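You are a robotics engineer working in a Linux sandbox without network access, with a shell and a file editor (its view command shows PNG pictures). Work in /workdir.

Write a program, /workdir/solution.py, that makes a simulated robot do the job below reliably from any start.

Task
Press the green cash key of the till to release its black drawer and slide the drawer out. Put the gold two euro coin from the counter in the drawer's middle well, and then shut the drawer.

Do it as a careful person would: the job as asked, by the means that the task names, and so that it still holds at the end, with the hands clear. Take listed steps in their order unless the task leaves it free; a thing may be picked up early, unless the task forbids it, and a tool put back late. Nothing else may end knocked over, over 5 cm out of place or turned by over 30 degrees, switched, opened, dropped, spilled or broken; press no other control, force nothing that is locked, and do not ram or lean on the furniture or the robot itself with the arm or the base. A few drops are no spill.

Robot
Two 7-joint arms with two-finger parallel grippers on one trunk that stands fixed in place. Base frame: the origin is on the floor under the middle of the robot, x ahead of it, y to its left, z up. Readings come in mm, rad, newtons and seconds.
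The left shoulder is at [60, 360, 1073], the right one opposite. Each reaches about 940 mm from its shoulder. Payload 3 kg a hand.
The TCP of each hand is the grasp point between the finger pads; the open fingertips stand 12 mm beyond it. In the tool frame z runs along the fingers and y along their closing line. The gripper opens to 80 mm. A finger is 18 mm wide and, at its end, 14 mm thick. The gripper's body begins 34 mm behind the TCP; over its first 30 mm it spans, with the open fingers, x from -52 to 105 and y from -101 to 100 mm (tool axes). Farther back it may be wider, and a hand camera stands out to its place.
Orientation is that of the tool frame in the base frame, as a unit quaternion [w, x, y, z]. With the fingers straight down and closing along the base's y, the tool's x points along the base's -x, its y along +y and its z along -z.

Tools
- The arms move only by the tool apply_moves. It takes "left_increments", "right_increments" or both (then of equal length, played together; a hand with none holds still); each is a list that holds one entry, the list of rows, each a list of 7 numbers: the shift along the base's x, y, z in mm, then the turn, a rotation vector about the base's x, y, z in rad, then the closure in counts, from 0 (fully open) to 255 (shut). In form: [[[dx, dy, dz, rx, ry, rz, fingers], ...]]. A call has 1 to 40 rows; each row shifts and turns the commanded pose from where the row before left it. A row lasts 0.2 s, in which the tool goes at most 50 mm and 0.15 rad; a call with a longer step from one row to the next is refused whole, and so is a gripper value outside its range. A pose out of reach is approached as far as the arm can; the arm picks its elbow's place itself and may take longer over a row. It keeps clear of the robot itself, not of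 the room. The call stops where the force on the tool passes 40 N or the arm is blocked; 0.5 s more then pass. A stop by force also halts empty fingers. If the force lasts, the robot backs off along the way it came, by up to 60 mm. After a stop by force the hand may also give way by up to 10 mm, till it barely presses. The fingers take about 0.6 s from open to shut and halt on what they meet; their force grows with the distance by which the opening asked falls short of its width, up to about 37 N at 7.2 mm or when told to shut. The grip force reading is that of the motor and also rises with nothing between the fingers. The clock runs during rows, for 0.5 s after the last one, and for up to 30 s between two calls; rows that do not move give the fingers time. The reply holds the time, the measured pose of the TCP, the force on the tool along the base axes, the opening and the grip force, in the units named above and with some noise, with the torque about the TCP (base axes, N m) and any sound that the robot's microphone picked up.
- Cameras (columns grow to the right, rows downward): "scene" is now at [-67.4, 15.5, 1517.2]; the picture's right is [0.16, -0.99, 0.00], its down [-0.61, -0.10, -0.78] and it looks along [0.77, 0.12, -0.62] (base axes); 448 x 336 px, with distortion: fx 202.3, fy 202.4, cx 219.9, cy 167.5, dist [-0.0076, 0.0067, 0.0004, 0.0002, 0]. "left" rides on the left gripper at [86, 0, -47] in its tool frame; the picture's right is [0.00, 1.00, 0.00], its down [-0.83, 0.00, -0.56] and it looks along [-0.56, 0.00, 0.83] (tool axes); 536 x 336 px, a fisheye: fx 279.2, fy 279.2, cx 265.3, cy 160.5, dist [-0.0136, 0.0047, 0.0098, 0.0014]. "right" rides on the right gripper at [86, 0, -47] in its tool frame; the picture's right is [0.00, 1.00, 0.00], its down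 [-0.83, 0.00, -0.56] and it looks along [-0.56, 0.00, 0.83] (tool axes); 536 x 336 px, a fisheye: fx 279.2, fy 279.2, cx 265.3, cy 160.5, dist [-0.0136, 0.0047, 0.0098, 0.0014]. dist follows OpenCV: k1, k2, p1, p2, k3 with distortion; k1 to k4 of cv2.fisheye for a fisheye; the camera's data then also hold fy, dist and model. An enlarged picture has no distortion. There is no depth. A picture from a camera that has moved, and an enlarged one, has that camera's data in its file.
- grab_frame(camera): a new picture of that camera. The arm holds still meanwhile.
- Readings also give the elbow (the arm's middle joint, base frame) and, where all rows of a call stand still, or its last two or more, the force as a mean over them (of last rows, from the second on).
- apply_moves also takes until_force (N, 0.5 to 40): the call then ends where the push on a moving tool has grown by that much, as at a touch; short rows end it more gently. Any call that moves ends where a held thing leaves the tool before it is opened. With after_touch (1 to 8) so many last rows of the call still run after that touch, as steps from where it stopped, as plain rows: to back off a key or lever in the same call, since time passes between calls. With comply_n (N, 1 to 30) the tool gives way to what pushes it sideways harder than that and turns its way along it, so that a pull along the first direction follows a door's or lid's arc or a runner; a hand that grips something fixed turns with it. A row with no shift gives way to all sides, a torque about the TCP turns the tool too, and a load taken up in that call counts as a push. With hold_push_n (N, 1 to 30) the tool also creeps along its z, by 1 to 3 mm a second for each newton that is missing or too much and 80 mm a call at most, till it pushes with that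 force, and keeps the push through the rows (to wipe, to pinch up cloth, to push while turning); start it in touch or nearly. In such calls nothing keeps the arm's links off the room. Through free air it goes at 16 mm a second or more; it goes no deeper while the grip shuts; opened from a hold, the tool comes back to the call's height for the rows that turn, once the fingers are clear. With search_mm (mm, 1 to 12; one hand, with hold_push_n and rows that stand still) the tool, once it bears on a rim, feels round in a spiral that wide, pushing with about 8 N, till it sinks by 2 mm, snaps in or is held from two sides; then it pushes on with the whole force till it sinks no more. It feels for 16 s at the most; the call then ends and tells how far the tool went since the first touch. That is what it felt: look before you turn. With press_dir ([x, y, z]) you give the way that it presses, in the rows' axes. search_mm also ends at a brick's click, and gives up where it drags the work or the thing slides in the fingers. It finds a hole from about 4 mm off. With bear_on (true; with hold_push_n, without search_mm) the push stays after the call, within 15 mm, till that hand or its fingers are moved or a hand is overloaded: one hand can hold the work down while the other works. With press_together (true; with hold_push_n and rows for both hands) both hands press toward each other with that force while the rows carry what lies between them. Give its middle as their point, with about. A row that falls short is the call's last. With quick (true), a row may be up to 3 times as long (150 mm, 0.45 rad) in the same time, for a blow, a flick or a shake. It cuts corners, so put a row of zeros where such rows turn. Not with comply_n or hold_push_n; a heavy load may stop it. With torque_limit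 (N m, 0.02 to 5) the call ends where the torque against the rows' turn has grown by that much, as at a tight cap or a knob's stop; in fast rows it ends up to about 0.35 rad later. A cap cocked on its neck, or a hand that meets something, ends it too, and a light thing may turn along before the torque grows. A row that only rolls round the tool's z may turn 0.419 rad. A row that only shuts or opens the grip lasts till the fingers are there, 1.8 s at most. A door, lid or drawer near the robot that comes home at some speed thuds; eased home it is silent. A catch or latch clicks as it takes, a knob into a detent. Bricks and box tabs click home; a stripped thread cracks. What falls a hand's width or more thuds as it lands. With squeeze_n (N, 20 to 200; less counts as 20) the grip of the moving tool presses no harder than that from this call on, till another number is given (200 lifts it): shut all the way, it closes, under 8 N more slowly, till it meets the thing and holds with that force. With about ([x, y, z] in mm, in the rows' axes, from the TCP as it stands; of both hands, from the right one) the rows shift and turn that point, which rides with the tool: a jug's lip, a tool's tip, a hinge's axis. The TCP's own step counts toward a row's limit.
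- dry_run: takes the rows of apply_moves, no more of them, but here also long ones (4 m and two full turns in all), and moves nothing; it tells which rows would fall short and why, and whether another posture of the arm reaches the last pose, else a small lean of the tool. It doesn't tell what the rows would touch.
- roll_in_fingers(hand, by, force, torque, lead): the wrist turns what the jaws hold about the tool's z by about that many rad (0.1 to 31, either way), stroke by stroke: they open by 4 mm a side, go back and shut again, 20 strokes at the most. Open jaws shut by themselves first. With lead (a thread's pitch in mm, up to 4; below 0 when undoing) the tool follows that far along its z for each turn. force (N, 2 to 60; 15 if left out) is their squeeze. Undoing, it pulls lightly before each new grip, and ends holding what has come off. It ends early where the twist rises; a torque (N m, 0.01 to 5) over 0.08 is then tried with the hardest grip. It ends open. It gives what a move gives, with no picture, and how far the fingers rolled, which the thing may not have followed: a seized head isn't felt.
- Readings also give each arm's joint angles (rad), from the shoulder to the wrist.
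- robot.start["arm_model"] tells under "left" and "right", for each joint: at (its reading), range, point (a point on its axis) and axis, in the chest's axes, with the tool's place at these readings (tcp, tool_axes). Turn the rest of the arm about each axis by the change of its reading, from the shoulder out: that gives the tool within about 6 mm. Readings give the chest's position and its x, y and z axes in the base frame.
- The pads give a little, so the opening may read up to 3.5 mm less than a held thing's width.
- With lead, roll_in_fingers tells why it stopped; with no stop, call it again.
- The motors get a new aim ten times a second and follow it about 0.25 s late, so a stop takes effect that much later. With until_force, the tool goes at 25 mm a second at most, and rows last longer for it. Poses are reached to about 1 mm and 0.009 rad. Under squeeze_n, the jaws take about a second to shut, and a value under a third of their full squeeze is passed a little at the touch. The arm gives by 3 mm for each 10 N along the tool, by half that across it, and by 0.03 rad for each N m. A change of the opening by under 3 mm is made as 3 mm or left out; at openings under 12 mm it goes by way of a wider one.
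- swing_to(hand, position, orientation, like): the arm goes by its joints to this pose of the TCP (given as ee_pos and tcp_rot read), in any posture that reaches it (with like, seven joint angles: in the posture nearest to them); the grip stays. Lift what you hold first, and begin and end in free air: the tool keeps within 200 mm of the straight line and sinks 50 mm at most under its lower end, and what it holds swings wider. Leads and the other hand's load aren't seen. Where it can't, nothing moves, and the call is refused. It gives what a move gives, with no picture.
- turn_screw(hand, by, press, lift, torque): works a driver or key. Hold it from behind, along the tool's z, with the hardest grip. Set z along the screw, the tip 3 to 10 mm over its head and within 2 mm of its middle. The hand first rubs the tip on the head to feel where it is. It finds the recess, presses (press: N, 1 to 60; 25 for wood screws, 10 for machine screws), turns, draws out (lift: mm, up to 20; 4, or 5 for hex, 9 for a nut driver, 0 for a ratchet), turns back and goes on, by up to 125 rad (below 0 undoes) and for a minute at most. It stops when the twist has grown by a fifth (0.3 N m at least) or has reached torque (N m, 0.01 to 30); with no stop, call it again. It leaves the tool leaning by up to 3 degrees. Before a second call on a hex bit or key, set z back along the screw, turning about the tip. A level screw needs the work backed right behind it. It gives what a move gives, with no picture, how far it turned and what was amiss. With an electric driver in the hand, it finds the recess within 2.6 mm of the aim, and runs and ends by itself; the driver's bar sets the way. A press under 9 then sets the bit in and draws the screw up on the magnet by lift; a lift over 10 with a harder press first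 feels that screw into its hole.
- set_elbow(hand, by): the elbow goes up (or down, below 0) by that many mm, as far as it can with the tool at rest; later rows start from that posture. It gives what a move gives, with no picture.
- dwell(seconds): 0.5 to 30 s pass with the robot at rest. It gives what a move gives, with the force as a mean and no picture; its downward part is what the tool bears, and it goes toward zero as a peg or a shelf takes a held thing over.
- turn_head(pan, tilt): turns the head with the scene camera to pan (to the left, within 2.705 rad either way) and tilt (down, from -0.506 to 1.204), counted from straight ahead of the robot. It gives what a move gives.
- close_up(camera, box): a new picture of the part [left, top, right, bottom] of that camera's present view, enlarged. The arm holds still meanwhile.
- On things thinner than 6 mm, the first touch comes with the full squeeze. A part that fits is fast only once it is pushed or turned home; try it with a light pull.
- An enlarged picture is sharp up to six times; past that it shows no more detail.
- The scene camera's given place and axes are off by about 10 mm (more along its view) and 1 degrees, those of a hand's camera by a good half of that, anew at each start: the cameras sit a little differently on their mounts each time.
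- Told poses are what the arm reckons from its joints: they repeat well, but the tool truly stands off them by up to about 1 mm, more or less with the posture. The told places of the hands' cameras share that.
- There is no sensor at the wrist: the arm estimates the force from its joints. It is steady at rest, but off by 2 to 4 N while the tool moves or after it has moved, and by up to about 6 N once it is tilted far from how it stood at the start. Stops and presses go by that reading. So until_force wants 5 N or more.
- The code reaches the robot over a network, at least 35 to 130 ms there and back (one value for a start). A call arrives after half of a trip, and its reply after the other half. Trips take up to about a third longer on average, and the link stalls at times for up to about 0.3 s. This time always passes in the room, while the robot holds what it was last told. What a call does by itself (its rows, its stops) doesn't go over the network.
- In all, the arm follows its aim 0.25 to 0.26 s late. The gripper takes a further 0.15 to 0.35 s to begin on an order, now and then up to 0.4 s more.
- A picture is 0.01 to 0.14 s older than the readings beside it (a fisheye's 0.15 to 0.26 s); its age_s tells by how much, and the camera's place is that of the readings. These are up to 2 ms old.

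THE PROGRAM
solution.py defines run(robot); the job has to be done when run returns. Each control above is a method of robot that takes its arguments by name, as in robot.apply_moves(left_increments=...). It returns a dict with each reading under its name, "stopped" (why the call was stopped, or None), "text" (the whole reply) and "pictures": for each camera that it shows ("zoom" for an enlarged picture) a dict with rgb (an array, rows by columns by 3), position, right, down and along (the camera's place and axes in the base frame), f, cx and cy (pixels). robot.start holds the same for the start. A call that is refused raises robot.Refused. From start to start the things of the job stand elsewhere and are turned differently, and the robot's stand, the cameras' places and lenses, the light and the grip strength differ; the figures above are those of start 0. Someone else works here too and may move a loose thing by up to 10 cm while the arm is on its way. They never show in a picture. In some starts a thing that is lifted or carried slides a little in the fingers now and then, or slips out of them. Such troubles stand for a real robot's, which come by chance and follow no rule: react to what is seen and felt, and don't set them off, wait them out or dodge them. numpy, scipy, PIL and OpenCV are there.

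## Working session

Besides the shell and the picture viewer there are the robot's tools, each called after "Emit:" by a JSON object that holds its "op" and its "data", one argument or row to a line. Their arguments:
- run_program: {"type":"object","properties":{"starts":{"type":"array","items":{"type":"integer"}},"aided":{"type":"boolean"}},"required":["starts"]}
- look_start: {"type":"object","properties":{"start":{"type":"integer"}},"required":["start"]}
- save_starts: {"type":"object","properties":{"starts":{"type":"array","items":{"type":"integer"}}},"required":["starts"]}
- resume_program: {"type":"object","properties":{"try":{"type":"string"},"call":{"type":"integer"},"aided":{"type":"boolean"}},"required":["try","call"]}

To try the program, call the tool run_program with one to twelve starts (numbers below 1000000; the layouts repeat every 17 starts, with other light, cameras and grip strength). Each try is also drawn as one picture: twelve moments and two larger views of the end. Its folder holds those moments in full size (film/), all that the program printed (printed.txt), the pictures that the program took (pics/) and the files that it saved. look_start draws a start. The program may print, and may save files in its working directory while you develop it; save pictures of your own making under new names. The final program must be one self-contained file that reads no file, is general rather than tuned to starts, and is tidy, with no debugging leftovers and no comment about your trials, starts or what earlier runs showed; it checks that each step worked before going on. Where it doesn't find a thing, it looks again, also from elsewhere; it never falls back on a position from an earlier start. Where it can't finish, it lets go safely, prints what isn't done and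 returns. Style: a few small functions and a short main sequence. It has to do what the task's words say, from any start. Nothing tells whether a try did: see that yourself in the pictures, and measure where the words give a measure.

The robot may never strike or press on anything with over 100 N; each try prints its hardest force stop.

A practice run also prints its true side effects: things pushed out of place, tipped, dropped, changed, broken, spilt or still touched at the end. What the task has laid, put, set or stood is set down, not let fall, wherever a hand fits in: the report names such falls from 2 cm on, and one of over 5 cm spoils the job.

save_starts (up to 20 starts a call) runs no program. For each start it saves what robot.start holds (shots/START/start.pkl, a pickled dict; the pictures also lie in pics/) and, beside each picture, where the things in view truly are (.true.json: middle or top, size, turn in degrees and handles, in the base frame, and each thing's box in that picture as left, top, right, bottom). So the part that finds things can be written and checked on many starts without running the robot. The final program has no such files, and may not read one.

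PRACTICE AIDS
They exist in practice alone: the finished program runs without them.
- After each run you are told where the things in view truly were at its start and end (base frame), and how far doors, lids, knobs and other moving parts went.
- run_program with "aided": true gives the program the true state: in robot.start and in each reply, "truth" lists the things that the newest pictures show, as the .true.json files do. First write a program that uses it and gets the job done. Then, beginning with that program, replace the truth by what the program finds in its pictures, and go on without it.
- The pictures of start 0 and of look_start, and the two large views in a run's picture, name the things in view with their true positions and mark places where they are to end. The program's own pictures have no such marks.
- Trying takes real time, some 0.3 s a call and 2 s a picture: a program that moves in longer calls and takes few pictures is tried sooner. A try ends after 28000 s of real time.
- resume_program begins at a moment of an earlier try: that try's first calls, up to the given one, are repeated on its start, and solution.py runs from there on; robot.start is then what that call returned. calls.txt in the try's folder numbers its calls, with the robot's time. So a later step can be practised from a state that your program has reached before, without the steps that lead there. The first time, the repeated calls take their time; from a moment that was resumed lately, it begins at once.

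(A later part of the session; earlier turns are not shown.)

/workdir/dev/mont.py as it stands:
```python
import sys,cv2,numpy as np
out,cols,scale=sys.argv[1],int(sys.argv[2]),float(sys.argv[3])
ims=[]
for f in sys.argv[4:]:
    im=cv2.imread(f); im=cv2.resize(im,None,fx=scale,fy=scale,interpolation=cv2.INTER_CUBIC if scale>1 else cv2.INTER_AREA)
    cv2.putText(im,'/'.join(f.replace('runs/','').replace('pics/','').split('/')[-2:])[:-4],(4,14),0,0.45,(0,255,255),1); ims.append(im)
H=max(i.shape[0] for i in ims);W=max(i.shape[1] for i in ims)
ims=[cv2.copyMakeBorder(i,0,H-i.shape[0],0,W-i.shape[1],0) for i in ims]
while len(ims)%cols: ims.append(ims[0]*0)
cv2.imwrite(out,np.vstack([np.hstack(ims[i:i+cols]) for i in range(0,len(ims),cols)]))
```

```bash
cd /workdir && F=""; for d in runs/054_start*; do f=$(ls $d/pics/*_right.png | tail -2 | head -1); cp $f /tmp/w_${d##*start}.png; F="$F /tmp/w_${d##*start}.png"; done; python dev/mont.py /tmp/m.png 4 0.6 $F; tail -10 runs/054_start6043/calls.txt; cat > solution.py <<'E'
def run(robot):
    r = robot.start
    print(r["time"], r["stopped"], r["right_ee_pos"], r["right_force"], r["right_gripper_width"])
E
```

```text
105 156.7 s apply_moves
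106 164.9 s apply_moves
107 169.9 s apply_moves
108 170.9 s apply_moves
109 172.1 s apply_moves
110 173.1 s apply_moves
111 173.9 s apply_moves
112 174.0 s grab_frame
113 175.2 s apply_moves
114 176.4 s apply_moves
```

View /tmp/m.png

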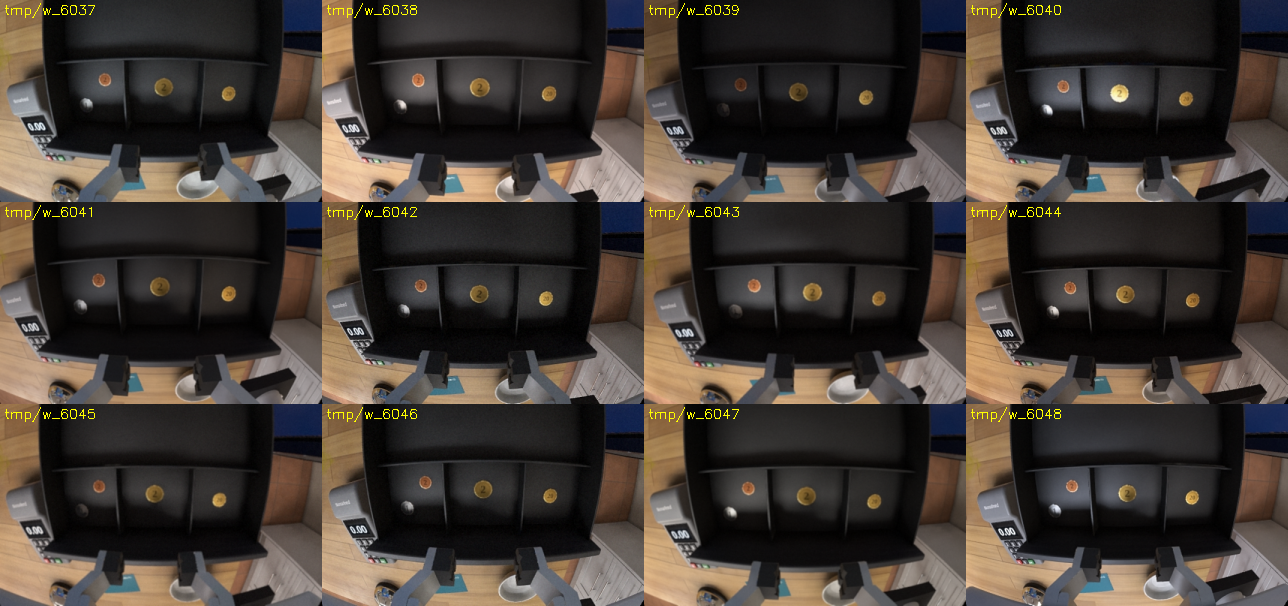

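Emit:
{"op": "resume_program", "data": {
  "try": "054_start6043",
  "call": 107
}}

```text
start 6043: the program ran to its end; ended at 170 s after 0 calls; force stops 1, the hardest at 40 N; side effects: till drawer is still touched; picture: runs/055_start6043/film.png
truly, at the start (base frame, mm): cash key middle [908.0, -195.0, 994.0], slid to -0.0 (shut 0.0, open 4.0); cash drawer middle [944.0, -82.0, 884.0], slid to 0.0 (shut 0.0, open 220.0); two euro coin middle [403.0, -39.0, 851.0], turned -97.0 degrees
truly, at the end (base frame, mm): cash key middle [908.0, -195.0, 994.0], slid to -0.0 (shut 0.0, open 4.0); cash drawer middle [944.0, -82.0, 884.0], slid to -0.0 (shut 0.0, open 220.0); two euro coin middle [907.0, -76.0, 865.0], turned -95.0 degrees; double zero key middle [918.0, -115.0, 994.0], slid to -0.0 (shut 0.0, open 4.0); zero key middle [922.0, -80.0, 994.0], slid to -0.0 (shut 0.0, open 4.0); three key middle [953.0, -156.0, 994.0], slid to -0.0 (shut 0.0, open 4.0); card key middle [948.0, -199.0, 994.0], slid to -0.0 (shut 0.0, open 4.0); two key middle [957.0, -120.0, 994.0], slid to -0.0 (shut 0.0, open 4.0); one key middle [961.0, -84.0, 994.0], slid to -0.0 (shut 0.0, open 4.0); six key middle [993.0, -160.0, 994.0], slid to -0.0 (shut 0.0, open 4.0); plus key middle [988.0, -204.0, 994.0], slid to -0.0 (shut 0.0, open 4.0); five key middle [997.0, -125.0, 994.0], slid to -0.0 (shut 0.0, open 4.0); four key middle [1001.0, -89.0, 994.0], slid to -0.0 (shut 0.0, open 4.0); till power switch middle [947.0, 8.0, 992.0], turned to -8.0 degrees (shut 8.0, open -8.0); nine key middle [1033.0, -165.0, 994.0], slid to -0.0 (shut 0.0, open 4.0); clear key middle [1027.0, -209.0, 994.0], slid to -0.0 (shut 0.0, open 4.0)
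truly, parts that move: cash key slides from 0 (shut) to 4 (open) mm: -0 at the start, -0 to 3.8 on the way, -0 at the end; cash drawer slides from 0 (shut) to 220 (open) mm: 0 at the start, 0 to 214.4 on the way, -0 at the end; double zero key slides from 0 (shut) to 4 (open) mm: -0 at the start, -0 to -0 on the way, -0 at the end; card key slides from 0 (shut) to 4 (open) mm: -0 at the start, -0 to -0 on the way, -0 at the end; three key slides from 0 (shut) to 4 (open) mm: -0 at the start, -0 to -0 on the way, -0 at the end; zero key slides from 0 (shut) to 4 (open) mm: -0 at the start, -0 to -0 on the way, -0 at the end; two key slides from 0 (shut) to 4 (open) mm: -0 at the start, -0 to -0 on the way, -0 at the end; plus key slides from 0 (shut) to 4 (open) mm: -0 at the start, -0 to -0 on the way, -0 at the end
169.9 stopped in row 22 (right hand): the force on the tool changed by as much as was asked; the commanded pose now lies on the row's line, as far along as the tool got [802.0, -146.8, 918.3] [-3.4, -0.4, 0.6] 0.0
```

```bash
cd /workdir && paste <(cut -d' ' -f1,2 runs/054_start6043/calls.txt) <(cut -d' ' -f2,4 runs/054_start6037/calls.txt) | awk '{printf "%s%s:%.1f/%.1f ", $1, ($4=="grab_frame"?"g":""), $2-a, $3-b; a=$2; b=$3}'; echo; cd runs/054_start6043/pics; F=$(ls *_right.png | tail -12); python /workdir/dev/mont.py /tmp/m.png 4 0.6 $F
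```

```text
1:1.2/1.2 2:0.1/0.0 3:2.5/1.6 4:1.8/1.9 5:0.8/0.8 6g:0.1/0.0 7:3.5/3.5 8:0.8/0.8 9g:0.1/0.0 10:2.7/2.7 11:0.8/0.7 12g:0.1/0.1 13:1.6/1.6 14:0.8/0.7 15g:0.1/0.1 16:1.9/1.6 17:2.3/1.9 18:2.0/2.0 19:2.5/2.5 20:2.6/1.8 21:0.8/0.7 22:2.3/1.6 23:2.0/1.1 24:3.3/3.1 25:1.1/1.1 26:3.0/3.0 27:1.2/1.3 28:1.2/1.2 29:0.9/1.1 30:1.7/1.4 31:1.7/1.5 32:2.6/2.5 33:1.0/0.9 34:1.2/1.4 35:5.6/5.5 36:1.2/1.2 37:2.6/2.5 38:2.6/2.6 39:1.2/1.1 40:1.0/1.0 41:1.2/1.3 42:2.5/2.4 43:0.8/0.7 44g:0.0/0.1 45:1.5/1.4 46:1.3/1.3 47:1.4/1.3 48:3.8/3.8 49:1.2/1.3 50:1.2/1.1 51:0.8/0.8 52g:0.1/0.0 53:1.6/1.8 54:0.8/0.7 55g:0.1/0.1 56:1.3/1.4 57:1.4/1.4 58:3.8/3.9 59:0.8/0.8 60g:0.1/0.0 61:3.5/3.6 62:0.8/0.7 63g:0.1/0.1 64:3.4/3.4 65:0.8/0.7 66g:0.2/0.1 67:1.0/0.9 68:2.0/2.1 69:0.8/0.7 70g:0.1/0.1 71:1.0/1.0 72:0.8/0.7 73g:0.1/0.1 74:2.3/2.3 75:0.8/0.7 76g:0.1/0.1 77:0.9/0.8 78:1.5/1.4 79:4.0/3.9 80:0.8/0.8 81g:0.1/0.0 82:3.6/3.6 83:0.8/0.8 84g:0.1/0.0 85:1.7/1.6 86:1.7/1.9 87:1.2/1.1 88:0.8/0.8 89:1.3/1.1 90:1.6/1.6 91:1.5/0.9 92:1.6/1.4 93:2.2/2.0 94:0.8/0.8 95:2.0/1.9 96:2.1/2.0 97:1.2/1.0 98:1.8/1.7 99:1.9/1.3 100:1.0/0.8 101g:0.1/0.0 102:1.9/1.2 103:1.4/2.1 104:1.6/1.5 105:5.5/6.1 106:8.2/8.4 107:5.0/4.7 108:1.0/1.0 109:1.2/1.2 110:1.0/1.7 111:0.8/1.5 112g:0.1/0.0 113:1.2/1.4 114:1.2/1.1 
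```

View /tmp/m.png

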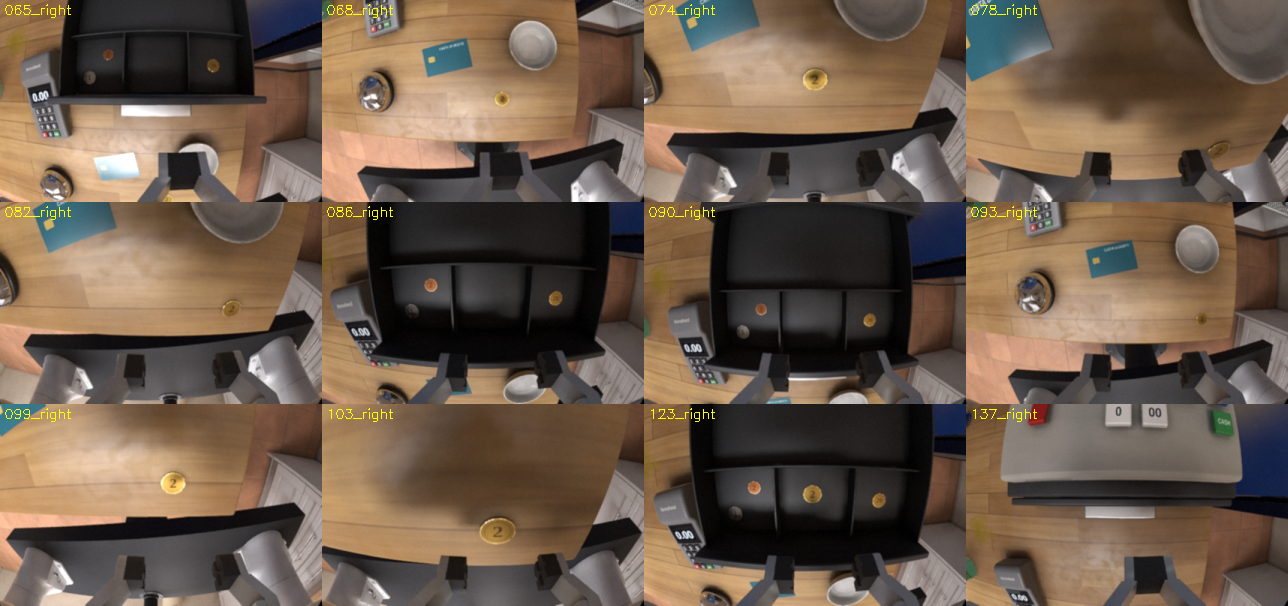

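Emit:
{"op": "resume_program", "data": {
  "try": "054_start6043",
  "call": 35
}}

```text
start 6043: the program ran to its end; ended at 58 s after 0 calls; force stops 1, the hardest at 40 N; side effects: till drawer is still touched; picture: runs/056_start6043/film.png
truly, at the start (base frame, mm): cash key middle [908.0, -195.0, 994.0], slid to -0.0 (shut 0.0, open 4.0); cash drawer middle [944.0, -82.0, 884.0], slid to 0.0 (shut 0.0, open 220.0); two euro coin middle [403.0, -39.0, 851.0], turned -97.0 degrees
truly, at the end (base frame, mm): cash key middle [908.0, -195.0, 994.0], slid to -0.0 (shut 0.0, open 4.0); cash drawer middle [944.0, -82.0, 884.0], slid to -0.0 (shut 0.0, open 220.0); two euro coin middle [403.0, -39.0, 851.0], turned -97.0 degrees; zero key middle [922.0, -80.0, 994.0], slid to -0.0 (shut 0.0, open 4.0); double zero key middle [918.0, -115.0, 994.0], slid to -0.0 (shut 0.0, open 4.0); one key middle [961.0, -84.0, 994.0], slid to -0.0 (shut 0.0, open 4.0); till power switch middle [947.0, 8.0, 992.0], turned to -8.0 degrees (shut 8.0, open -8.0); two key middle [957.0, -120.0, 994.0], slid to -0.0 (shut 0.0, open 4.0); three key middle [953.0, -156.0, 994.0], slid to -0.0 (shut 0.0, open 4.0); card key middle [948.0, -199.0, 994.0], slid to -0.0 (shut 0.0, open 4.0); four key middle [1001.0, -89.0, 994.0], slid to -0.0 (shut 0.0, open 4.0); five key middle [997.0, -125.0, 994.0], slid to -0.0 (shut 0.0, open 4.0); six key middle [993.0, -160.0, 994.0], slid to -0.0 (shut 0.0, open 4.0); plus key middle [988.0, -204.0, 994.0], slid to -0.0 (shut 0.0, open 4.0); seven key middle [1041.0, -94.0, 994.0], slid to -0.0 (shut 0.0, open 4.0); eight key middle [1037.0, -129.0, 994.0], slid to -0.0 (shut 0.0, open 4.0)
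truly, parts that move: cash key slides from 0 (shut) to 4 (open) mm: -0 at the start, -0 to 3.8 on the way, -0 at the end; cash drawer slides from 0 (shut) to 220 (open) mm: 0 at the start, 0 to 0 on the way, -0 at the end; double zero key slides from 0 (shut) to 4 (open) mm: -0 at the start, -0 to -0 on the way, -0 at the end; card key slides from 0 (shut) to 4 (open) mm: -0 at the start, -0 to -0 on the way, -0 at the end; three key slides from 0 (shut) to 4 (open) mm: -0 at the start, -0 to -0 on the way, -0 at the end; zero key slides from 0 (shut) to 4 (open) mm: -0 at the start, -0 to -0 on the way, -0 at the end; two key slides from 0 (shut) to 4 (open) mm: -0 at the start, -0 to -0 on the way, -0 at the end; plus key slides from 0 (shut) to 4 (open) mm: -0 at the start, -0 to -0 on the way, -0 at the end
57.9 None [801.8, -66.5, 918.7] [-7.4, -5.7, -1.8] 38.9
```

Emit:
{"op": "resume_program", "data": {
  "try": "054_start6043",
  "call": 24
}}

```text
start 6043: the program ran to its end; ended at 37 s after 0 calls; force stops 1, the hardest at 40 N; side effects: till key cash is still touched; picture: runs/057_start6043/film.png
truly, at the start (base frame, mm): cash key middle [908.0, -195.0, 994.0], slid to -0.0 (shut 0.0, open 4.0); cash drawer middle [944.0, -82.0, 884.0], slid to 0.0 (shut 0.0, open 220.0); two euro coin middle [403.0, -39.0, 851.0], turned -97.0 degrees
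truly, at the end (base frame, mm): cash key middle [908.0, -195.0, 990.0], slid to 3.7 (shut 0.0, open 4.0); cash drawer middle [944.0, -82.0, 884.0], slid to 0.0 (shut 0.0, open 220.0); two euro coin middle [403.0, -39.0, 851.0], turned -97.0 degrees; card key middle [948.0, -199.0, 994.0], slid to -0.0 (shut 0.0, open 4.0); three key middle [953.0, -156.0, 994.0], slid to -0.0 (shut 0.0, open 4.0); double zero key middle [918.0, -115.0, 994.0], slid to -0.0 (shut 0.0, open 4.0); plus key middle [988.0, -204.0, 994.0], slid to -0.0 (shut 0.0, open 4.0); two key middle [957.0, -120.0, 994.0], slid to -0.0 (shut 0.0, open 4.0); six key middle [993.0, -160.0, 994.0], slid to -0.0 (shut 0.0, open 4.0); five key middle [997.0, -125.0, 994.0], slid to -0.0 (shut 0.0, open 4.0); zero key middle [922.0, -80.0, 994.0], slid to -0.0 (shut 0.0, open 4.0); clear key middle [1027.0, -209.0, 994.0], slid to -0.0 (shut 0.0, open 4.0); one key middle [961.0, -84.0, 994.0], slid to -0.0 (shut 0.0, open 4.0); nine key middle [1033.0, -165.0, 994.0], slid to -0.0 (shut 0.0, open 4.0); four key middle [1001.0, -89.0, 994.0], slid to -0.0 (shut 0.0, open 4.0); eight key middle [1037.0, -129.0, 994.0], slid to -0.0 (shut 0.0, open 4.0)
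truly, parts that move: cash key slides from 0 (shut) to 4 (open) mm: -0 at the start, -0 to 3.8 on the way, 3.7 at the end; cash drawer slides from 0 (shut) to 220 (open) mm: 0 at the start, 0 to 0 on the way, 0 at the end; double zero key slides from 0 (shut) to 4 (open) mm: -0 at the start, -0 to -0 on the way, -0 at the end; card key slides from 0 (shut) to 4 (open) mm: -0 at the start, -0 to -0 on the way, -0 at the end; three key slides from 0 (shut) to 4 (open) mm: -0 at the start, -0 to -0 on the way, -0 at the end; zero key slides from 0 (shut) to 4 (open) mm: -0 at the start, -0 to -0 on the way, -0 at the end; two key slides from 0 (shut) to 4 (open) mm: -0 at the start, -0 to -0 on the way, -0 at the end; plus key slides from 0 (shut) to 4 (open) mm: -0 at the start, -0 to -0 on the way, -0 at the end
36.7 stopped in row 13 (right hand): the force on the tool changed by as much as was asked; the commanded pose now lies on the row's line, as far along as the tool got [904.8, -196.7, 1007.6] [0.3, -1.7, -0.4] 0.0
```

Emit:
{"op": "resume_program", "data": {
  "try": "054_start6043",
  "call": 19
}}

```text
start 6043: the program ran to its end; ended at 26 s after 0 calls; force stops 1, the hardest at 40 N; side effects: none; picture: runs/058_start6043/film.png
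truly, at the start (base frame, mm): cash key middle [908.0, -195.0, 994.0], slid to -0.0 (shut 0.0, open 4.0); cash drawer middle [944.0, -82.0, 884.0], slid to 0.0 (shut 0.0, open 220.0); two euro coin middle [403.0, -39.0, 851.0], turned -97.0 degrees
truly, at the end (base frame, mm): cash key middle [908.0, -195.0, 994.0], slid to -0.0 (shut 0.0, open 4.0); cash drawer middle [944.0, -82.0, 884.0], slid to 0.0 (shut 0.0, open 220.0); two euro coin middle [403.0, -39.0, 851.0], turned -97.0 degrees; zero key middle [922.0, -80.0, 994.0], slid to -0.0 (shut 0.0, open 4.0); double zero key middle [918.0, -115.0, 994.0], slid to -0.0 (shut 0.0, open 4.0); till power switch middle [947.0, 8.0, 992.0], turned to -8.0 degrees (shut 8.0, open -8.0); one key middle [961.0, -84.0, 994.0], slid to -0.0 (shut 0.0, open 4.0); two key middle [957.0, -120.0, 994.0], slid to -0.0 (shut 0.0, open 4.0); card reader middle [644.0, 174.0, 876.0], turned -89.0 degrees; three key middle [953.0, -156.0, 994.0], slid to -0.0 (shut 0.0, open 4.0); dip dish middle [491.0, -100.0, 865.0], turned -97.0 degrees; card key middle [948.0, -199.0, 994.0], slid to -0.0 (shut 0.0, open 4.0); card reader five key middle [603.0, 173.0, 881.0], slid to -0.0 (shut 0.0, open 2.0); four key middle [1001.0, -89.0, 994.0], slid to -0.0 (shut 0.0, open 4.0); five key middle [997.0, -125.0, 994.0], slid to -0.0 (shut 0.0, open 4.0); card reader enter key middle [571.0, 156.0, 875.0], slid to -0.0 (shut 0.0, open 2.0)
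truly, parts that move: cash key slides from 0 (shut) to 4 (open) mm: -0 at the start, -0 to -0 on the way, -0 at the end; cash drawer slides from 0 (shut) to 220 (open) mm: 0 at the start, 0 to 0 on the way, 0 at the end; double zero key slides from 0 (shut) to 4 (open) mm: -0 at the start, -0 to -0 on the way, -0 at the end; card key slides from 0 (shut) to 4 (open) mm: -0 at the start, -0 to -0 on the way, -0 at the end; three key slides from 0 (shut) to 4 (open) mm: -0 at the start, -0 to -0 on the way, -0 at the end; zero key slides from 0 (shut) to 4 (open) mm: -0 at the start, -0 to -0 on the way, -0 at the end; two key slides from 0 (shut) to 4 (open) mm: -0 at the start, -0 to -0 on the way, -0 at the end; plus key slides from 0 (shut) to 4 (open) mm: -0 at the start, -0 to -0 on the way, -0 at the end
25.7 stopped in row 10 (right hand): the force on the tool passed its limit at 40 N (the readings are from after the stop); the commanded pose is now the measured one [754.9, -59.4, 864.2] [0.1, -0.3, -1.1] 0.5
```

```bash
cd /workdir && cp main.py solution.py && md5sum solution.py runs/054_start6037/solution.py
```

```text
8b3a27cc7f2fe905da995de1199f0338  solution.py
8b3a27cc7f2fe905da995de1199f0338  runs/054_start6037/solution.py
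```

Emit:
{"op": "run_program", "data": {
  "starts": [6049,6050,6051,6052,6053]
}}

```text
start 6049: the program ran to its end; ended at 140 s after 89 calls; force stops 0; side effects: none; picture: runs/059_start6049/film.png
truly, at the start (base frame, mm): cash key middle [870.0, -38.0, 994.0], slid to -0.0 (shut 0.0, open 4.0); cash drawer middle [905.0, 75.0, 884.0], slid to 0.0 (shut 0.0, open 220.0); two euro coin middle [364.0, 117.0, 851.0], turned -97.0 degrees; card key middle [910.0, -42.0, 994.0], slid to -0.0 (shut 0.0, open 4.0); double zero key middle [879.0, 42.0, 994.0], slid to -0.0 (shut 0.0, open 4.0); screw cap middle [649.0, 537.0, 1010.0], turned -97.0 degrees; three key middle [915.0, 2.0, 994.0], slid to -0.0 (shut 0.0, open 4.0); card reader enter key middle [532.0, 313.0, 875.0], slid to -0.0 (shut 0.0, open 2.0); card reader five key middle [564.0, 330.0, 881.0], slid to -0.0 (shut 0.0, open 2.0); card reader cancel key middle [531.0, 346.0, 875.0], slid to -0.0 (shut 0.0, open 2.0); desk bell middle [408.0, 364.0, 881.0], turned -97.0 degrees; zero key middle [883.0, 78.0, 994.0], slid to -0.0 (shut 0.0, open 4.0); plus key middle [949.0, -47.0, 994.0], slid to -0.0 (shut 0.0, open 4.0); two key middle [919.0, 37.0, 994.0], slid to -0.0 (shut 0.0, open 4.0)
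truly, at the end (base frame, mm): cash key middle [870.0, -38.0, 994.0], slid to -0.0 (shut 0.0, open 4.0); cash drawer middle [905.0, 75.0, 884.0], slid to -0.0 (shut 0.0, open 220.0); two euro coin middle [870.0, 80.0, 865.0], turned -109.0 degrees; double zero key middle [879.0, 42.0, 994.0], slid to -0.0 (shut 0.0, open 4.0); zero key middle [883.0, 78.0, 994.0], slid to -0.0 (shut 0.0, open 4.0); two key middle [919.0, 37.0, 994.0], slid to -0.0 (shut 0.0, open 4.0); one key middle [923.0, 73.0, 994.0], slid to -0.0 (shut 0.0, open 4.0); three key middle [915.0, 2.0, 994.0], slid to -0.0 (shut 0.0, open 4.0); till power switch middle [909.0, 165.0, 992.0], turned to -8.0 degrees (shut 8.0, open -8.0); card key middle [910.0, -42.0, 994.0], slid to -0.0 (shut 0.0, open 4.0); five key middle [959.0, 33.0, 994.0], slid to -0.0 (shut 0.0, open 4.0); four key middle [963.0, 69.0, 994.0], slid to -0.0 (shut 0.0, open 4.0); six key middle [954.0, -3.0, 994.0], slid to -0.0 (shut 0.0, open 4.0); plus key middle [949.0, -47.0, 994.0], slid to -0.0 (shut 0.0, open 4.0); eight key middle [998.0, 28.0, 994.0], slid to -0.0 (shut 0.0, open 4.0); seven key middle [1002.0, 64.0, 994.0], slid to -0.0 (shut 0.0, open 4.0)
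truly, parts that move: cash key slides from 0 (shut) to 4 (open) mm: -0 at the start, -0 to 3.7 on the way, -0 at the end; cash drawer slides from 0 (shut) to 220 (open) mm: 0 at the start, 0 to 214.3 on the way, -0 at the end; card key slides from 0 (shut) to 4 (open) mm: -0 at the start, -0 to -0 on the way, -0 at the end; double zero key slides from 0 (shut) to 4 (open) mm: -0 at the start, -0 to -0 on the way, -0 at the end; three key slides from 0 (shut) to 4 (open) mm: -0 at the start, -0 to -0 on the way, -0 at the end; card reader enter key slides from 0 (shut) to 2 (open) mm: -0 at the start, -0 to -0 on the way, -0 at the end; card reader five key slides from 0 (shut) to 2 (open) mm: -0 at the start, -0 to -0 on the way, -0 at the end; card reader cancel key slides from 0 (shut) to 2 (open) mm: -0 at the start, -0 to -0 on the way, -0 at the end
Looking again: the coin slipped out of the fingers.
The coin fell into the middle well instead of being set down.
Done: the coin lies in the middle well and the drawer is shut.

start 6050: the program ran to its end; ended at 210 s after 133 calls; force stops 0; side effects: none; picture: runs/059_start6050/film.png
truly, at the start (base frame, mm): cash key middle [833.0, -95.0, 994.0], slid to -0.0 (shut 0.0, open 4.0); cash drawer middle [851.0, 21.0, 884.0], slid to 0.0 (shut 0.0, open 220.0); two euro coin middle [310.0, -16.0, 851.0], turned -88.0 degrees; drum tap middle [869.0, 337.0, 1160.0], turned to 0.0 degrees (shut 0.0, open 90.0); screw cap middle [530.0, 441.0, 1010.0], turned -88.0 degrees; till power switch middle [841.0, 111.0, 992.0], turned to -8.0 degrees (shut 8.0, open -8.0); card reader five key middle [476.0, 224.0, 881.0], slid to -0.0 (shut 0.0, open 2.0); card reader middle [517.0,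 231.0, 876.0], turned -80.0 degrees; card reader enter key middle [447.0, 202.0, 875.0], slid to -0.0 (shut 0.0, open 2.0); card reader cancel key middle [442.0, 234.0, 875.0], slid to -0.0 (shut 0.0, open 2.0); screw cap middle [547.0, 532.0, 1010.0], turned -88.0 degrees; zero key middle [829.0, 21.0, 994.0], slid to -0.0 (shut 0.0, open 4.0); empty refill bottle middle [530.0, 441.0, 932.0], turned -88.0 degrees; double zero key middle [830.0, -15.0, 994.0], slid to -0.0 (shut 0.0, open 4.0); one key middle [869.0, 22.0, 994.0], slid to -0.0 (shut 0.0, open 4.0); card key middle [873.0, -94.0, 994.0], slid to -0.0 (shut 0.0, open 4.0)
truly, at the end (base frame, mm): cash key middle [833.0, -95.0, 994.0], slid to -0.0 (shut 0.0, open 4.0); cash drawer middle [851.0, 21.0, 884.0], slid to -0.0 (shut 0.0, open 220.0); two euro coin middle [814.0, 21.0, 865.0], turned 103.0 degrees; double zero key middle [830.0, -15.0, 994.0], slid to -0.0 (shut 0.0, open 4.0); zero key middle [829.0, 21.0, 994.0], slid to -0.0 (shut 0.0, open 4.0); two key middle [870.0, -14.0, 994.0], slid to -0.0 (shut 0.0, open 4.0); one key middle [869.0, 22.0, 994.0], slid to -0.0 (shut 0.0, open 4.0); three key middle [871.0, -50.0, 994.0], slid to -0.0 (shut 0.0, open 4.0); till power switch middle [841.0, 111.0, 992.0], turned to -8.0 degrees (shut 8.0, open -8.0); card key middle [873.0, -94.0, 994.0], slid to -0.0 (shut 0.0, open 4.0); five key middle [910.0, -13.0, 994.0], slid to -0.0 (shut 0.0, open 4.0); four key middle [909.0, 23.0, 994.0], slid to -0.0 (shut 0.0, open 4.0); six key middle [911.0, -49.0, 994.0], slid to -0.0 (shut 0.0, open 4.0); screw cap middle [530.0, 441.0, 1010.0], turned -88.0 degrees; plus key middle [913.0, -93.0, 994.0], slid to -0.0 (shut 0.0, open 4.0); eight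 key middle [950.0, -11.0, 994.0], slid to -0.0 (shut 0.0, open 4.0)
truly, parts that move: cash key slides from 0 (shut) to 4 (open) mm: -0 at the start, -0 to 3.7 on the way, -0 at the end; cash drawer slides from 0 (shut) to 220 (open) mm: 0 at the start, 0 to 214.7 on the way, -0 at the end; drum tap turns from 0 (shut) to 90 (open) degrees: 0 at the start, 0 to 0 on the way, 0 at the end; till power switch turns from 8 (shut) to -8 (open) degrees: -8 at the start, -8 to -8 on the way, -8 at the end; card reader five key slides from 0 (shut) to 2 (open) mm: -0 at the start, -0 to -0 on the way, -0 at the end; card reader enter key slides from 0 (shut) to 2 (open) mm: -0 at the start, -0 to -0 on the way, -0 at the end; card reader cancel key slides from 0 (shut) to 2 (open) mm: -0 at the start, -0 to -0 on the way, -0 at the end; zero key slides from 0 (shut) to 4 (open) mm: -0 at the start, -0 to -0 on the way, -0 at the end
Looking again: the coin is no longer where it was seen.
Looking again: the fingers did not get down to the counter.
Done: the coin lies in the middle well and the drawer is shut.

start 6051: the program ran to its end; ended at 145 s after 93 calls; force stops 0; side effects: none; picture: runs/059_start6051/film.png
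truly, at the start (base frame, mm): cash key middle [920.0, -69.0, 994.0], slid to -0.0 (shut 0.0, open 4.0); cash drawer middle [944.0, 46.0, 884.0], slid to 0.0 (shut 0.0, open 220.0); two euro coin middle [401.0, 32.0, 851.0], turned -91.0 degrees; screw cap middle [641.0, 480.0, 1010.0], turned -91.0 degrees; card reader five key middle [578.0, 265.0, 881.0], slid to -0.0 (shut 0.0, open 2.0); card reader enter key middle [548.0, 244.0, 875.0], slid to -0.0 (shut 0.0, open 2.0); card reader cancel key middle [544.0, 277.0, 875.0], slid to -0.0 (shut 0.0, open 2.0); card reader middle [619.0, 270.0, 876.0], turned -83.0 degrees
truly, at the end (base frame, mm): cash key middle [920.0, -69.0, 994.0], slid to -0.0 (shut 0.0, open 4.0); cash drawer middle [944.0, 46.0, 884.0], slid to -0.0 (shut 0.0, open 220.0); two euro coin middle [905.0, 48.0, 865.0], turned -94.0 degrees; double zero key middle [921.0, 11.0, 994.0], slid to -0.0 (shut 0.0, open 4.0); zero key middle [922.0, 47.0, 994.0], slid to -0.0 (shut 0.0, open 4.0); two key middle [961.0, 10.0, 994.0], slid to -0.0 (shut 0.0, open 4.0); one key middle [962.0, 46.0, 994.0], slid to -0.0 (shut 0.0, open 4.0); three key middle [961.0, -26.0, 994.0], slid to -0.0 (shut 0.0, open 4.0); till power switch middle [938.0, 136.0, 992.0], turned to -8.0 degrees (shut 8.0, open -8.0); card key middle [960.0, -70.0, 994.0], slid to -0.0 (shut 0.0, open 4.0); five key middle [1001.0, 10.0, 994.0], slid to -0.0 (shut 0.0, open 4.0); four key middle [1002.0, 46.0, 994.0], slid to -0.0 (shut 0.0, open 4.0); six key middle [1001.0, -26.0, 994.0], slid to -0.0 (shut 0.0, open 4.0); plus key middle [1000.0, -70.0, 994.0], slid to -0.0 (shut 0.0, open 4.0); eight key middle [1041.0, 9.0, 994.0], slid to -0.0 (shut 0.0, open 4.0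); seven key middle [1042.0, 45.0, 994.0], slid to -0.0 (shut 0.0, open 4.0)
truly, parts that move: cash key slides from 0 (shut) to 4 (open) mm: -0 at the start, -0 to 3.7 on the way, -0 at the end; cash drawer slides from 0 (shut) to 220 (open) mm: 0 at the start, 0 to 212.3 on the way, -0 at the end; card reader five key slides from 0 (shut) to 2 (open) mm: -0 at the start, -0 to -0 on the way, -0 at the end; card reader enter key slides from 0 (shut) to 2 (open) mm: -0 at the start, -0 to -0 on the way, -0 at the end; card reader cancel key slides from 0 (shut) to 2 (open) mm: -0 at the start, -0 to -0 on the way, -0 at the end; double zero key slides from 0 (shut) to 4 (open) mm: -0 at the start, -0 to -0 on the way, -0 at the end; card key slides from 0 (shut) to 4 (open) mm: -0 at the start, -0 to -0 on the way, -0 at the end; three key slides from 0 (shut) to 4 (open) mm: -0 at the start, -0 to -0 on the way, -0 at the end
Done: the coin lies in the middle well and the drawer is shut.

start 6052: the program ran to its end; ended at 142 s after 93 calls; force stops 0; side effects: none; picture: runs/059_start6052/film.png
truly, at the start (base frame, mm): cash key middle [891.0, -8.0, 994.0], slid to -0.0 (shut 0.0, open 4.0); cash drawer middle [905.0, 109.0, 884.0], slid to 0.0 (shut 0.0, open 220.0); two euro coin middle [366.0, 51.0, 851.0], turned -86.0 degrees; screw cap middle [568.0, 516.0, 1010.0], turned -86.0 degrees; drum tap middle [910.0, 425.0, 1160.0], turned to 0.0 degrees (shut 0.0, open 90.0); screw cap middle [581.0, 607.0, 1010.0], turned -86.0 degrees; card reader five key middle [523.0, 297.0, 881.0], slid to -0.0 (shut 0.0, open 2.0); card reader middle [563.0, 305.0, 876.0], turned -78.0 degrees; card reader enter key middle [494.0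, 274.0, 875.0], slid to -0.0 (shut 0.0, open 2.0); card reader cancel key middle [488.0, 306.0, 875.0], slid to -0.0 (shut 0.0, open 2.0); empty refill bottle middle [568.0, 516.0, 932.0], turned -86.0 degrees; till power switch middle [892.0, 199.0, 992.0], turned to -8.0 degrees (shut 8.0, open -8.0)
truly, at the end (base frame, mm): cash key middle [891.0, -8.0, 994.0], slid to -0.0 (shut 0.0, open 4.0); cash drawer middle [905.0, 109.0, 884.0], slid to -0.0 (shut 0.0, open 220.0); two euro coin middle [865.0, 106.0, 865.0], turned -87.0 degrees; double zero key middle [885.0, 72.0, 994.0], slid to -0.0 (shut 0.0, open 4.0); zero key middle [883.0, 108.0, 994.0], slid to -0.0 (shut 0.0, open 4.0); two key middle [925.0, 75.0, 994.0], slid to -0.0 (shut 0.0, open 4.0); one key middle [923.0, 111.0, 994.0], slid to -0.0 (shut 0.0, open 4.0); three key middle [928.0, 39.0, 994.0], slid to -0.0 (shut 0.0, open 4.0); till power switch middle [892.0, 199.0, 992.0], turned to -8.0 degrees (shut 8.0, open -8.0); card key middle [931.0, -5.0, 994.0], slid to -0.0 (shut 0.0, open 4.0); five key middle [965.0, 78.0, 994.0], slid to -0.0 (shut 0.0, open 4.0); four key middle [963.0, 113.0, 994.0], slid to -0.0 (shut 0.0, open 4.0); six key middle [968.0, 42.0, 994.0], slid to -0.0 (shut 0.0, open 4.0); plus key middle [971.0, -2.0, 994.0], slid to -0.0 (shut 0.0, open 4.0); eight key middle [1005.0, 80.0, 994.0], slid to -0.0 (shut 0.0, open 4.0); seven key middle [1003.0, 116.0, 994.0], slid to -0.0 (shut 0.0, open 4.0)
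truly, parts that move: cash key slides from 0 (shut) to 4 (open) mm: -0 at the start, -0 to 3.6 on the way, -0 at the end; cash drawer slides from 0 (shut) to 220 (open) mm: 0 at the start, 0 to 215.4 on the way, -0 at the end; drum tap turns from 0 (shut) to 90 (open) degrees: 0 at the start, 0 to 0 on the way, 0 at the end; card reader five key slides from 0 (shut) to 2 (open) mm: -0 at the start, -0 to -0 on the way, -0 at the end; card reader enter key slides from 0 (shut) to 2 (open) mm: -0 at the start, -0 to -0 on the way, -0 at the end; card reader cancel key slides from 0 (shut) to 2 (open) mm: -0 at the start, -0 to -0 on the way, -0 at the end; till power switch turns from 8 (shut) to -8 (open) degrees: -8 at the start, -8 to -8 on the way, -8 at the end; double zero key slides from 0 (shut) to 4 (open) mm: -0 at the start, -0 to -0 on the way, -0 at the end
Done: the coin lies in the middle well and the drawer is shut.

start 6053: the program ran to its end; ended at 145 s after 93 calls; force stops 0; side effects: none; picture: runs/059_start6053/film.png
truly, at the start (base frame, mm): cash key middle [843.0, -33.0, 994.0], slid to -0.0 (shut 0.0, open 4.0); cash drawer middle [857.0, 84.0, 884.0], slid to 0.0 (shut 0.0, open 220.0); two euro coin middle [318.0, 25.0, 851.0], turned -86.0 degrees; drum tap middle [862.0, 400.0, 1160.0], turned to 0.0 degrees (shut 0.0, open 90.0); screw cap middle [520.0, 491.0, 1010.0], turned -86.0 degrees; screw cap middle [533.0, 582.0, 1010.0], turned -86.0 degrees; empty refill bottle middle [520.0, 491.0, 932.0], turned -86.0 degrees; card reader five key middle [475.0, 271.0, 881.0], slid to -0.0 (shut 0.0, open 2.0); card reader middle [515.0, 280.0, 876.0], turned -78.0 degrees
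truly, at the end (base frame, mm): cash key middle [843.0, -33.0, 994.0], slid to -0.0 (shut 0.0, open 4.0); cash drawer middle [857.0, 84.0, 884.0], slid to -0.0 (shut 0.0, open 220.0); two euro coin middle [815.0, 80.0, 865.0], turned -86.0 degrees; double zero key middle [838.0, 47.0, 994.0], slid to -0.0 (shut 0.0, open 4.0); zero key middle [835.0, 83.0, 994.0], slid to -0.0 (shut 0.0, open 4.0); two key middle [878.0, 49.0, 994.0], slid to -0.0 (shut 0.0, open 4.0); one key middle [875.0, 85.0, 994.0], slid to -0.0 (shut 0.0, open 4.0); three key middle [880.0, 14.0, 994.0], slid to -0.0 (shut 0.0, open 4.0); till power switch middle [844.0, 173.0, 992.0], turned to -8.0 degrees (shut 8.0, open -8.0); card key middle [883.0, -30.0, 994.0], slid to -0.0 (shut 0.0, open 4.0); five key middle [917.0, 52.0, 994.0], slid to -0.0 (shut 0.0, open 4.0); four key middle [915.0, 88.0, 994.0], slid to -0.0 (shut 0.0, open 4.0); six key middle [920.0, 16.0, 994.0], slid to -0.0 (shut 0.0, open 4.0); plus key middle [923.0, -27.0, 994.0], slid to -0.0 (shut 0.0, open 4.0); screw cap middle [520.0, 491.0, 1010.0], turned -86.0 degrees; eight key middle [957.0, 55.0, 994.0], slid to -0.0 (shut 0.0, open 4.0)
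truly, parts that move: cash key slides from 0 (shut) to 4 (open) mm: -0 at the start, -0 to 3.8 on the way, -0 at the end; cash drawer slides from 0 (shut) to 220 (open) mm: 0 at the start, 0 to 215.8 on the way, -0 at the end; drum tap turns from 0 (shut) to 90 (open) degrees: 0 at the start, 0 to 0 on the way, 0 at the end; card reader five key slides from 0 (shut) to 2 (open) mm: -0 at the start, -0 to -0 on the way, -0 at the end; double zero key slides from 0 (shut) to 4 (open) mm: -0 at the start, -0 to -0 on the way, -0 at the end; card key slides from 0 (shut) to 4 (open) mm: -0 at the start, -0 to -0 on the way, -0 at the end; zero key slides from 0 (shut) to 4 (open) mm: -0 at the start, -0 to -0 on the way, -0 at the end; three key slides from 0 (shut) to 4 (open) mm: -0 at the start, -0 to -0 on the way, -0 at the end
Done: the coin lies in the middle well and the drawer is shut.
```

```bash
cd /workdir && F=$(ls runs/059_start6050/pics/*_right.png | tail -10 | head -8); for d in runs/059_start*; do f=$(ls $d/pics/*_right.png | tail -2 | head -1); cp $f /tmp/w_${d##*start}.png; F="$F /tmp/w_${d##*start}.png"; done; python dev/mont.py /tmp/m.png 4 0.6 $F; sed -n 77,110p runs/059_start6050/calls.txt | awk '{printf "%s%s:%.1f ", $1, ($4=="grab_frame"?"g":""), $2-a; a=$2}'; echo; cmp solution.py runs/059_start6053/solution.py && echo same
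```

```text
77:108.2 78:6.3 79:3.8 80:0.8 81g:0.0 82:3.4 83:0.8 84g:0.0 85:1.9 86:1.7 87:6.0 88:0.8 89g:0.1 90:0.9 91:0.8 92g:0.1 93:2.2 94:0.7 95g:0.1 96:0.8 97:6.2 98:3.8 99:0.7 100g:0.1 101:3.7 102:0.8 103g:0.1 104:1.4 105:2.0 106:1.0 107:0.7 108:1.0 109:1.6 110:0.8 
same
```

View /tmp/m.png

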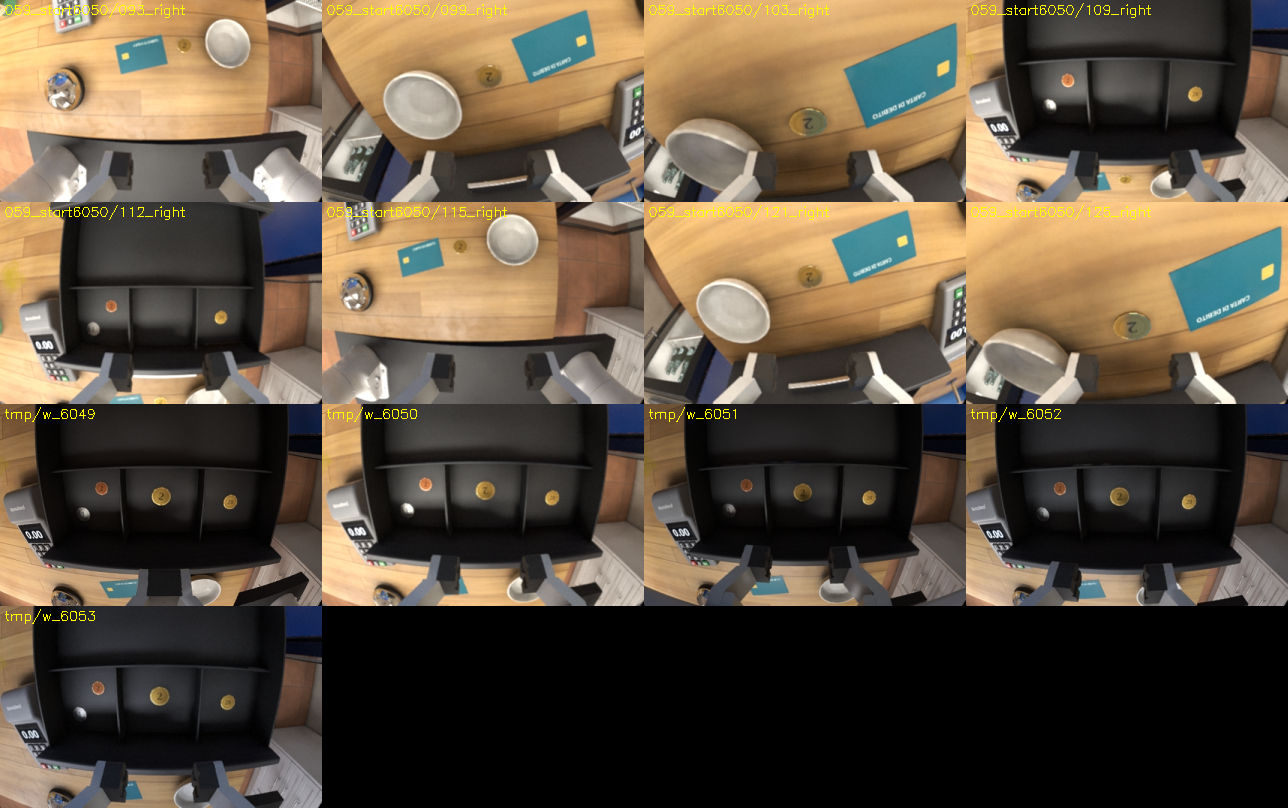

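```bash
cd /workdir && cat > solution.py <<'E'
def run(robot):
    r = robot.start
    print(r["time"], r["stopped"], r["right_ee_pos"], r["right_force"], r["right_gripper_width"])
E
```

```text
(no output)
```

Emit:
{"op": "resume_program", "data": {
  "try": "059_start6050",
  "call": 86
}}

```text
start 6050: the program ran to its end; ended at 127 s after 0 calls; force stops 0; side effects: none; picture: runs/060_start6050/film.png
truly, at the start (base frame, mm): cash key middle [833.0, -95.0, 994.0], slid to -0.0 (shut 0.0, open 4.0); cash drawer middle [851.0, 21.0, 884.0], slid to 0.0 (shut 0.0, open 220.0); two euro coin middle [310.0, -16.0, 851.0], turned -88.0 degrees; drum tap middle [869.0, 337.0, 1160.0], turned to 0.0 degrees (shut 0.0, open 90.0); screw cap middle [530.0, 441.0, 1010.0], turned -88.0 degrees; till power switch middle [841.0, 111.0, 992.0], turned to -8.0 degrees (shut 8.0, open -8.0); card reader five key middle [476.0, 224.0, 881.0], slid to -0.0 (shut 0.0, open 2.0); card reader middle [517.0, 231.0, 876.0], turned -80.0 degrees; card reader enter key middle [447.0, 202.0, 875.0], slid to -0.0 (shut 0.0, open 2.0); card reader cancel key middle [442.0, 234.0, 875.0], slid to -0.0 (shut 0.0, open 2.0); screw cap middle [547.0, 532.0, 1010.0], turned -88.0 degrees; zero key middle [829.0, 21.0, 994.0], slid to -0.0 (shut 0.0, open 4.0); empty refill bottle middle [530.0, 441.0, 932.0], turned -88.0 degrees; double zero key middle [830.0, -15.0, 994.0], slid to -0.0 (shut 0.0, open 4.0); one key middle [869.0, 22.0, 994.0], slid to -0.0 (shut 0.0, open 4.0); card key middle [873.0, -94.0, 994.0], slid to -0.0 (shut 0.0, open 4.0)
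truly, at the end (base frame, mm): cash key middle [833.0, -95.0, 994.0], slid to -0.0 (shut 0.0, open 4.0); cash drawer middle [636.0, 14.0, 884.0], slid to 214.7 (shut 0.0, open 220.0); two euro coin middle [400.0, 10.0, 851.0], turned -95.0 degrees; middle coin well top [580.0, 13.0, 864.0], turned -88.0 degrees; dip dish middle [411.0, -78.0, 865.0], turned -87.0 degrees; bank card middle [382.0, 86.0, 850.0], turned -76.0 degrees; card reader enter key middle [447.0, 202.0, 875.0], slid to -0.0 (shut 0.0, open 2.0); card reader five key middle [476.0, 224.0, 881.0], slid to -0.0 (shut 0.0, open 2.0); card reader cancel key middle [442.0, 234.0, 875.0], slid to -0.0 (shut 0.0, open 2.0); desk bell middle [317.0, 234.0, 881.0], turned -88.0 degrees; card reader middle [517.0, 231.0, 876.0], turned -80.0 degrees; screw cap middle [530.0, 441.0, 1010.0], turned -88.0 degrees; screw cap middle [547.0, 532.0, 1010.0], turned -88.0 degrees; zero key middle [829.0, 21.0, 994.0], slid to -0.0 (shut 0.0, open 4.0); double zero key middle [830.0, -15.0, 994.0], slid to -0.0 (shut 0.0, open 4.0); empty refill bottle middle [530.0, 441.0, 932.0], turned -88.0 degrees
truly, parts that move: cash key slides from 0 (shut) to 4 (open) mm: -0 at the start, -0 to 3.7 on the way, -0 at the end; cash drawer slides from 0 (shut) to 220 (open) mm: 0 at the start, 0 to 214.7 on the way, 214.7 at the end; drum tap turns from 0 (shut) to 90 (open) degrees: 0 at the start, 0 to 0 on the way, 0 at the end; till power switch turns from 8 (shut) to -8 (open) degrees: -8 at the start, -8 to -8 on the way, -8 at the end; card reader five key slides from 0 (shut) to 2 (open) mm: -0 at the start, -0 to -0 on the way, -0 at the end; card reader enter key slides from 0 (shut) to 2 (open) mm: -0 at the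 start, -0 to -0 on the way, -0 at the end; card reader cancel key slides from 0 (shut) to 2 (open) mm: -0 at the start, -0 to -0 on the way, -0 at the end; zero key slides from 0 (shut) to 4 (open) mm: -0 at the start, -0 to -0 on the way, -0 at the end
126.9 None [402.1, 9.6, 982.9] [0.4, -0.6, -1.2] 42.3
```

Emit:
{"op": "resume_program", "data": {
  "try": "059_start6050",
  "call": 109
}}

```text
start 6050: the program ran to its end; ended at 162 s after 0 calls; force stops 0; side effects: coin is still touched; picture: runs/061_start6050/film.png
truly, at the start (base frame, mm): cash key middle [833.0, -95.0, 994.0], slid to -0.0 (shut 0.0, open 4.0); cash drawer middle [851.0, 21.0, 884.0], slid to 0.0 (shut 0.0, open 220.0); two euro coin middle [310.0, -16.0, 851.0], turned -88.0 degrees; drum tap middle [869.0, 337.0, 1160.0], turned to 0.0 degrees (shut 0.0, open 90.0); screw cap middle [530.0, 441.0, 1010.0], turned -88.0 degrees; till power switch middle [841.0, 111.0, 992.0], turned to -8.0 degrees (shut 8.0, open -8.0); card reader five key middle [476.0, 224.0, 881.0], slid to -0.0 (shut 0.0, open 2.0); card reader middle [517.0, 231.0, 876.0], turned -80.0 degrees; card reader enter key middle [447.0, 202.0, 875.0], slid to -0.0 (shut 0.0, open 2.0); card reader cancel key middle [442.0, 234.0, 875.0], slid to -0.0 (shut 0.0, open 2.0); screw cap middle [547.0, 532.0, 1010.0], turned -88.0 degrees; zero key middle [829.0, 21.0, 994.0], slid to -0.0 (shut 0.0, open 4.0); empty refill bottle middle [530.0, 441.0, 932.0], turned -88.0 degrees; double zero key middle [830.0, -15.0, 994.0], slid to -0.0 (shut 0.0, open 4.0); one key middle [869.0, 22.0, 994.0], slid to -0.0 (shut 0.0, open 4.0); card key middle [873.0, -94.0, 994.0], slid to -0.0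 (shut 0.0, open 4.0)
truly, at the end (base frame, mm): cash key middle [833.0, -95.0, 994.0], slid to -0.0 (shut 0.0, open 4.0); cash drawer middle [636.0, 14.0, 884.0], slid to 214.7 (shut 0.0, open 220.0); two euro coin middle [400.0, 11.0, 888.0], turned -95.0 degrees; middle coin well top [580.0, 13.0, 864.0], turned -88.0 degrees; bank card middle [382.0, 86.0, 850.0], turned -76.0 degrees; dip dish middle [411.0, -78.0, 865.0], turned -87.0 degrees; card reader enter key middle [447.0, 202.0, 875.0], slid to -0.0 (shut 0.0, open 2.0); twenty cent coin middle [583.0, -87.0, 865.0], turned -88.0 degrees; two cent coin middle [597.0, 98.0, 865.0], turned -88.0 degrees; card reader five key middle [476.0, 224.0, 881.0], slid to -0.0 (shut 0.0, open 2.0); card reader cancel key middle [442.0, 234.0, 875.0], slid to -0.0 (shut 0.0, open 2.0); desk bell middle [317.0, 234.0, 881.0], turned -88.0 degrees; card reader middle [517.0, 231.0, 876.0], turned -80.0 degrees; screw cap middle [530.0, 441.0, 1010.0], turned -88.0 degrees; screw cap middle [547.0, 532.0, 1010.0], turned -88.0 degrees; empty refill bottle middle [530.0, 441.0, 932.0], turned -88.0 degrees
truly, parts that move: cash key slides from 0 (shut) to 4 (open) mm: -0 at the start, -0 to -0 on the way, -0 at the end; cash drawer slides from 0 (shut) to 220 (open) mm: 0 at the start, 0 to 214.7 on the way, 214.7 at the end; drum tap turns from 0 (shut) to 90 (open) degrees: 0 at the start, 0 to 0 on the way, 0 at the end; till power switch turns from 8 (shut) to -8 (open) degrees: -8 at the start, -8 to -8 on the way, -8 at the end; card reader five key slides from 0 (shut) to 2 (open) mm: -0 at the start, -0 to -0 on the way, -0 at the end; card reader enter key slides from 0 (shut) to 2 (open) mm: -0 at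 the start, -0 to -0 on the way, -0 at the end; card reader cancel key slides from 0 (shut) to 2 (open) mm: -0 at the start, -0 to -0 on the way, -0 at the end; zero key slides from 0 (shut) to 4 (open) mm: -0 at the start, -0 to -0 on the way, -0 at the end
162.5 None [402.7, 9.8, 898.9] [0.2, -1.2, -2.0] 24.1
```

```bash
cd /workdir && cp main.py solution.py && cmp solution.py runs/059_start6053/solution.py && echo restored && md5sum solution.py
```

```text
restored
8b3a27cc7f2fe905da995de1199f0338  solution.py
```

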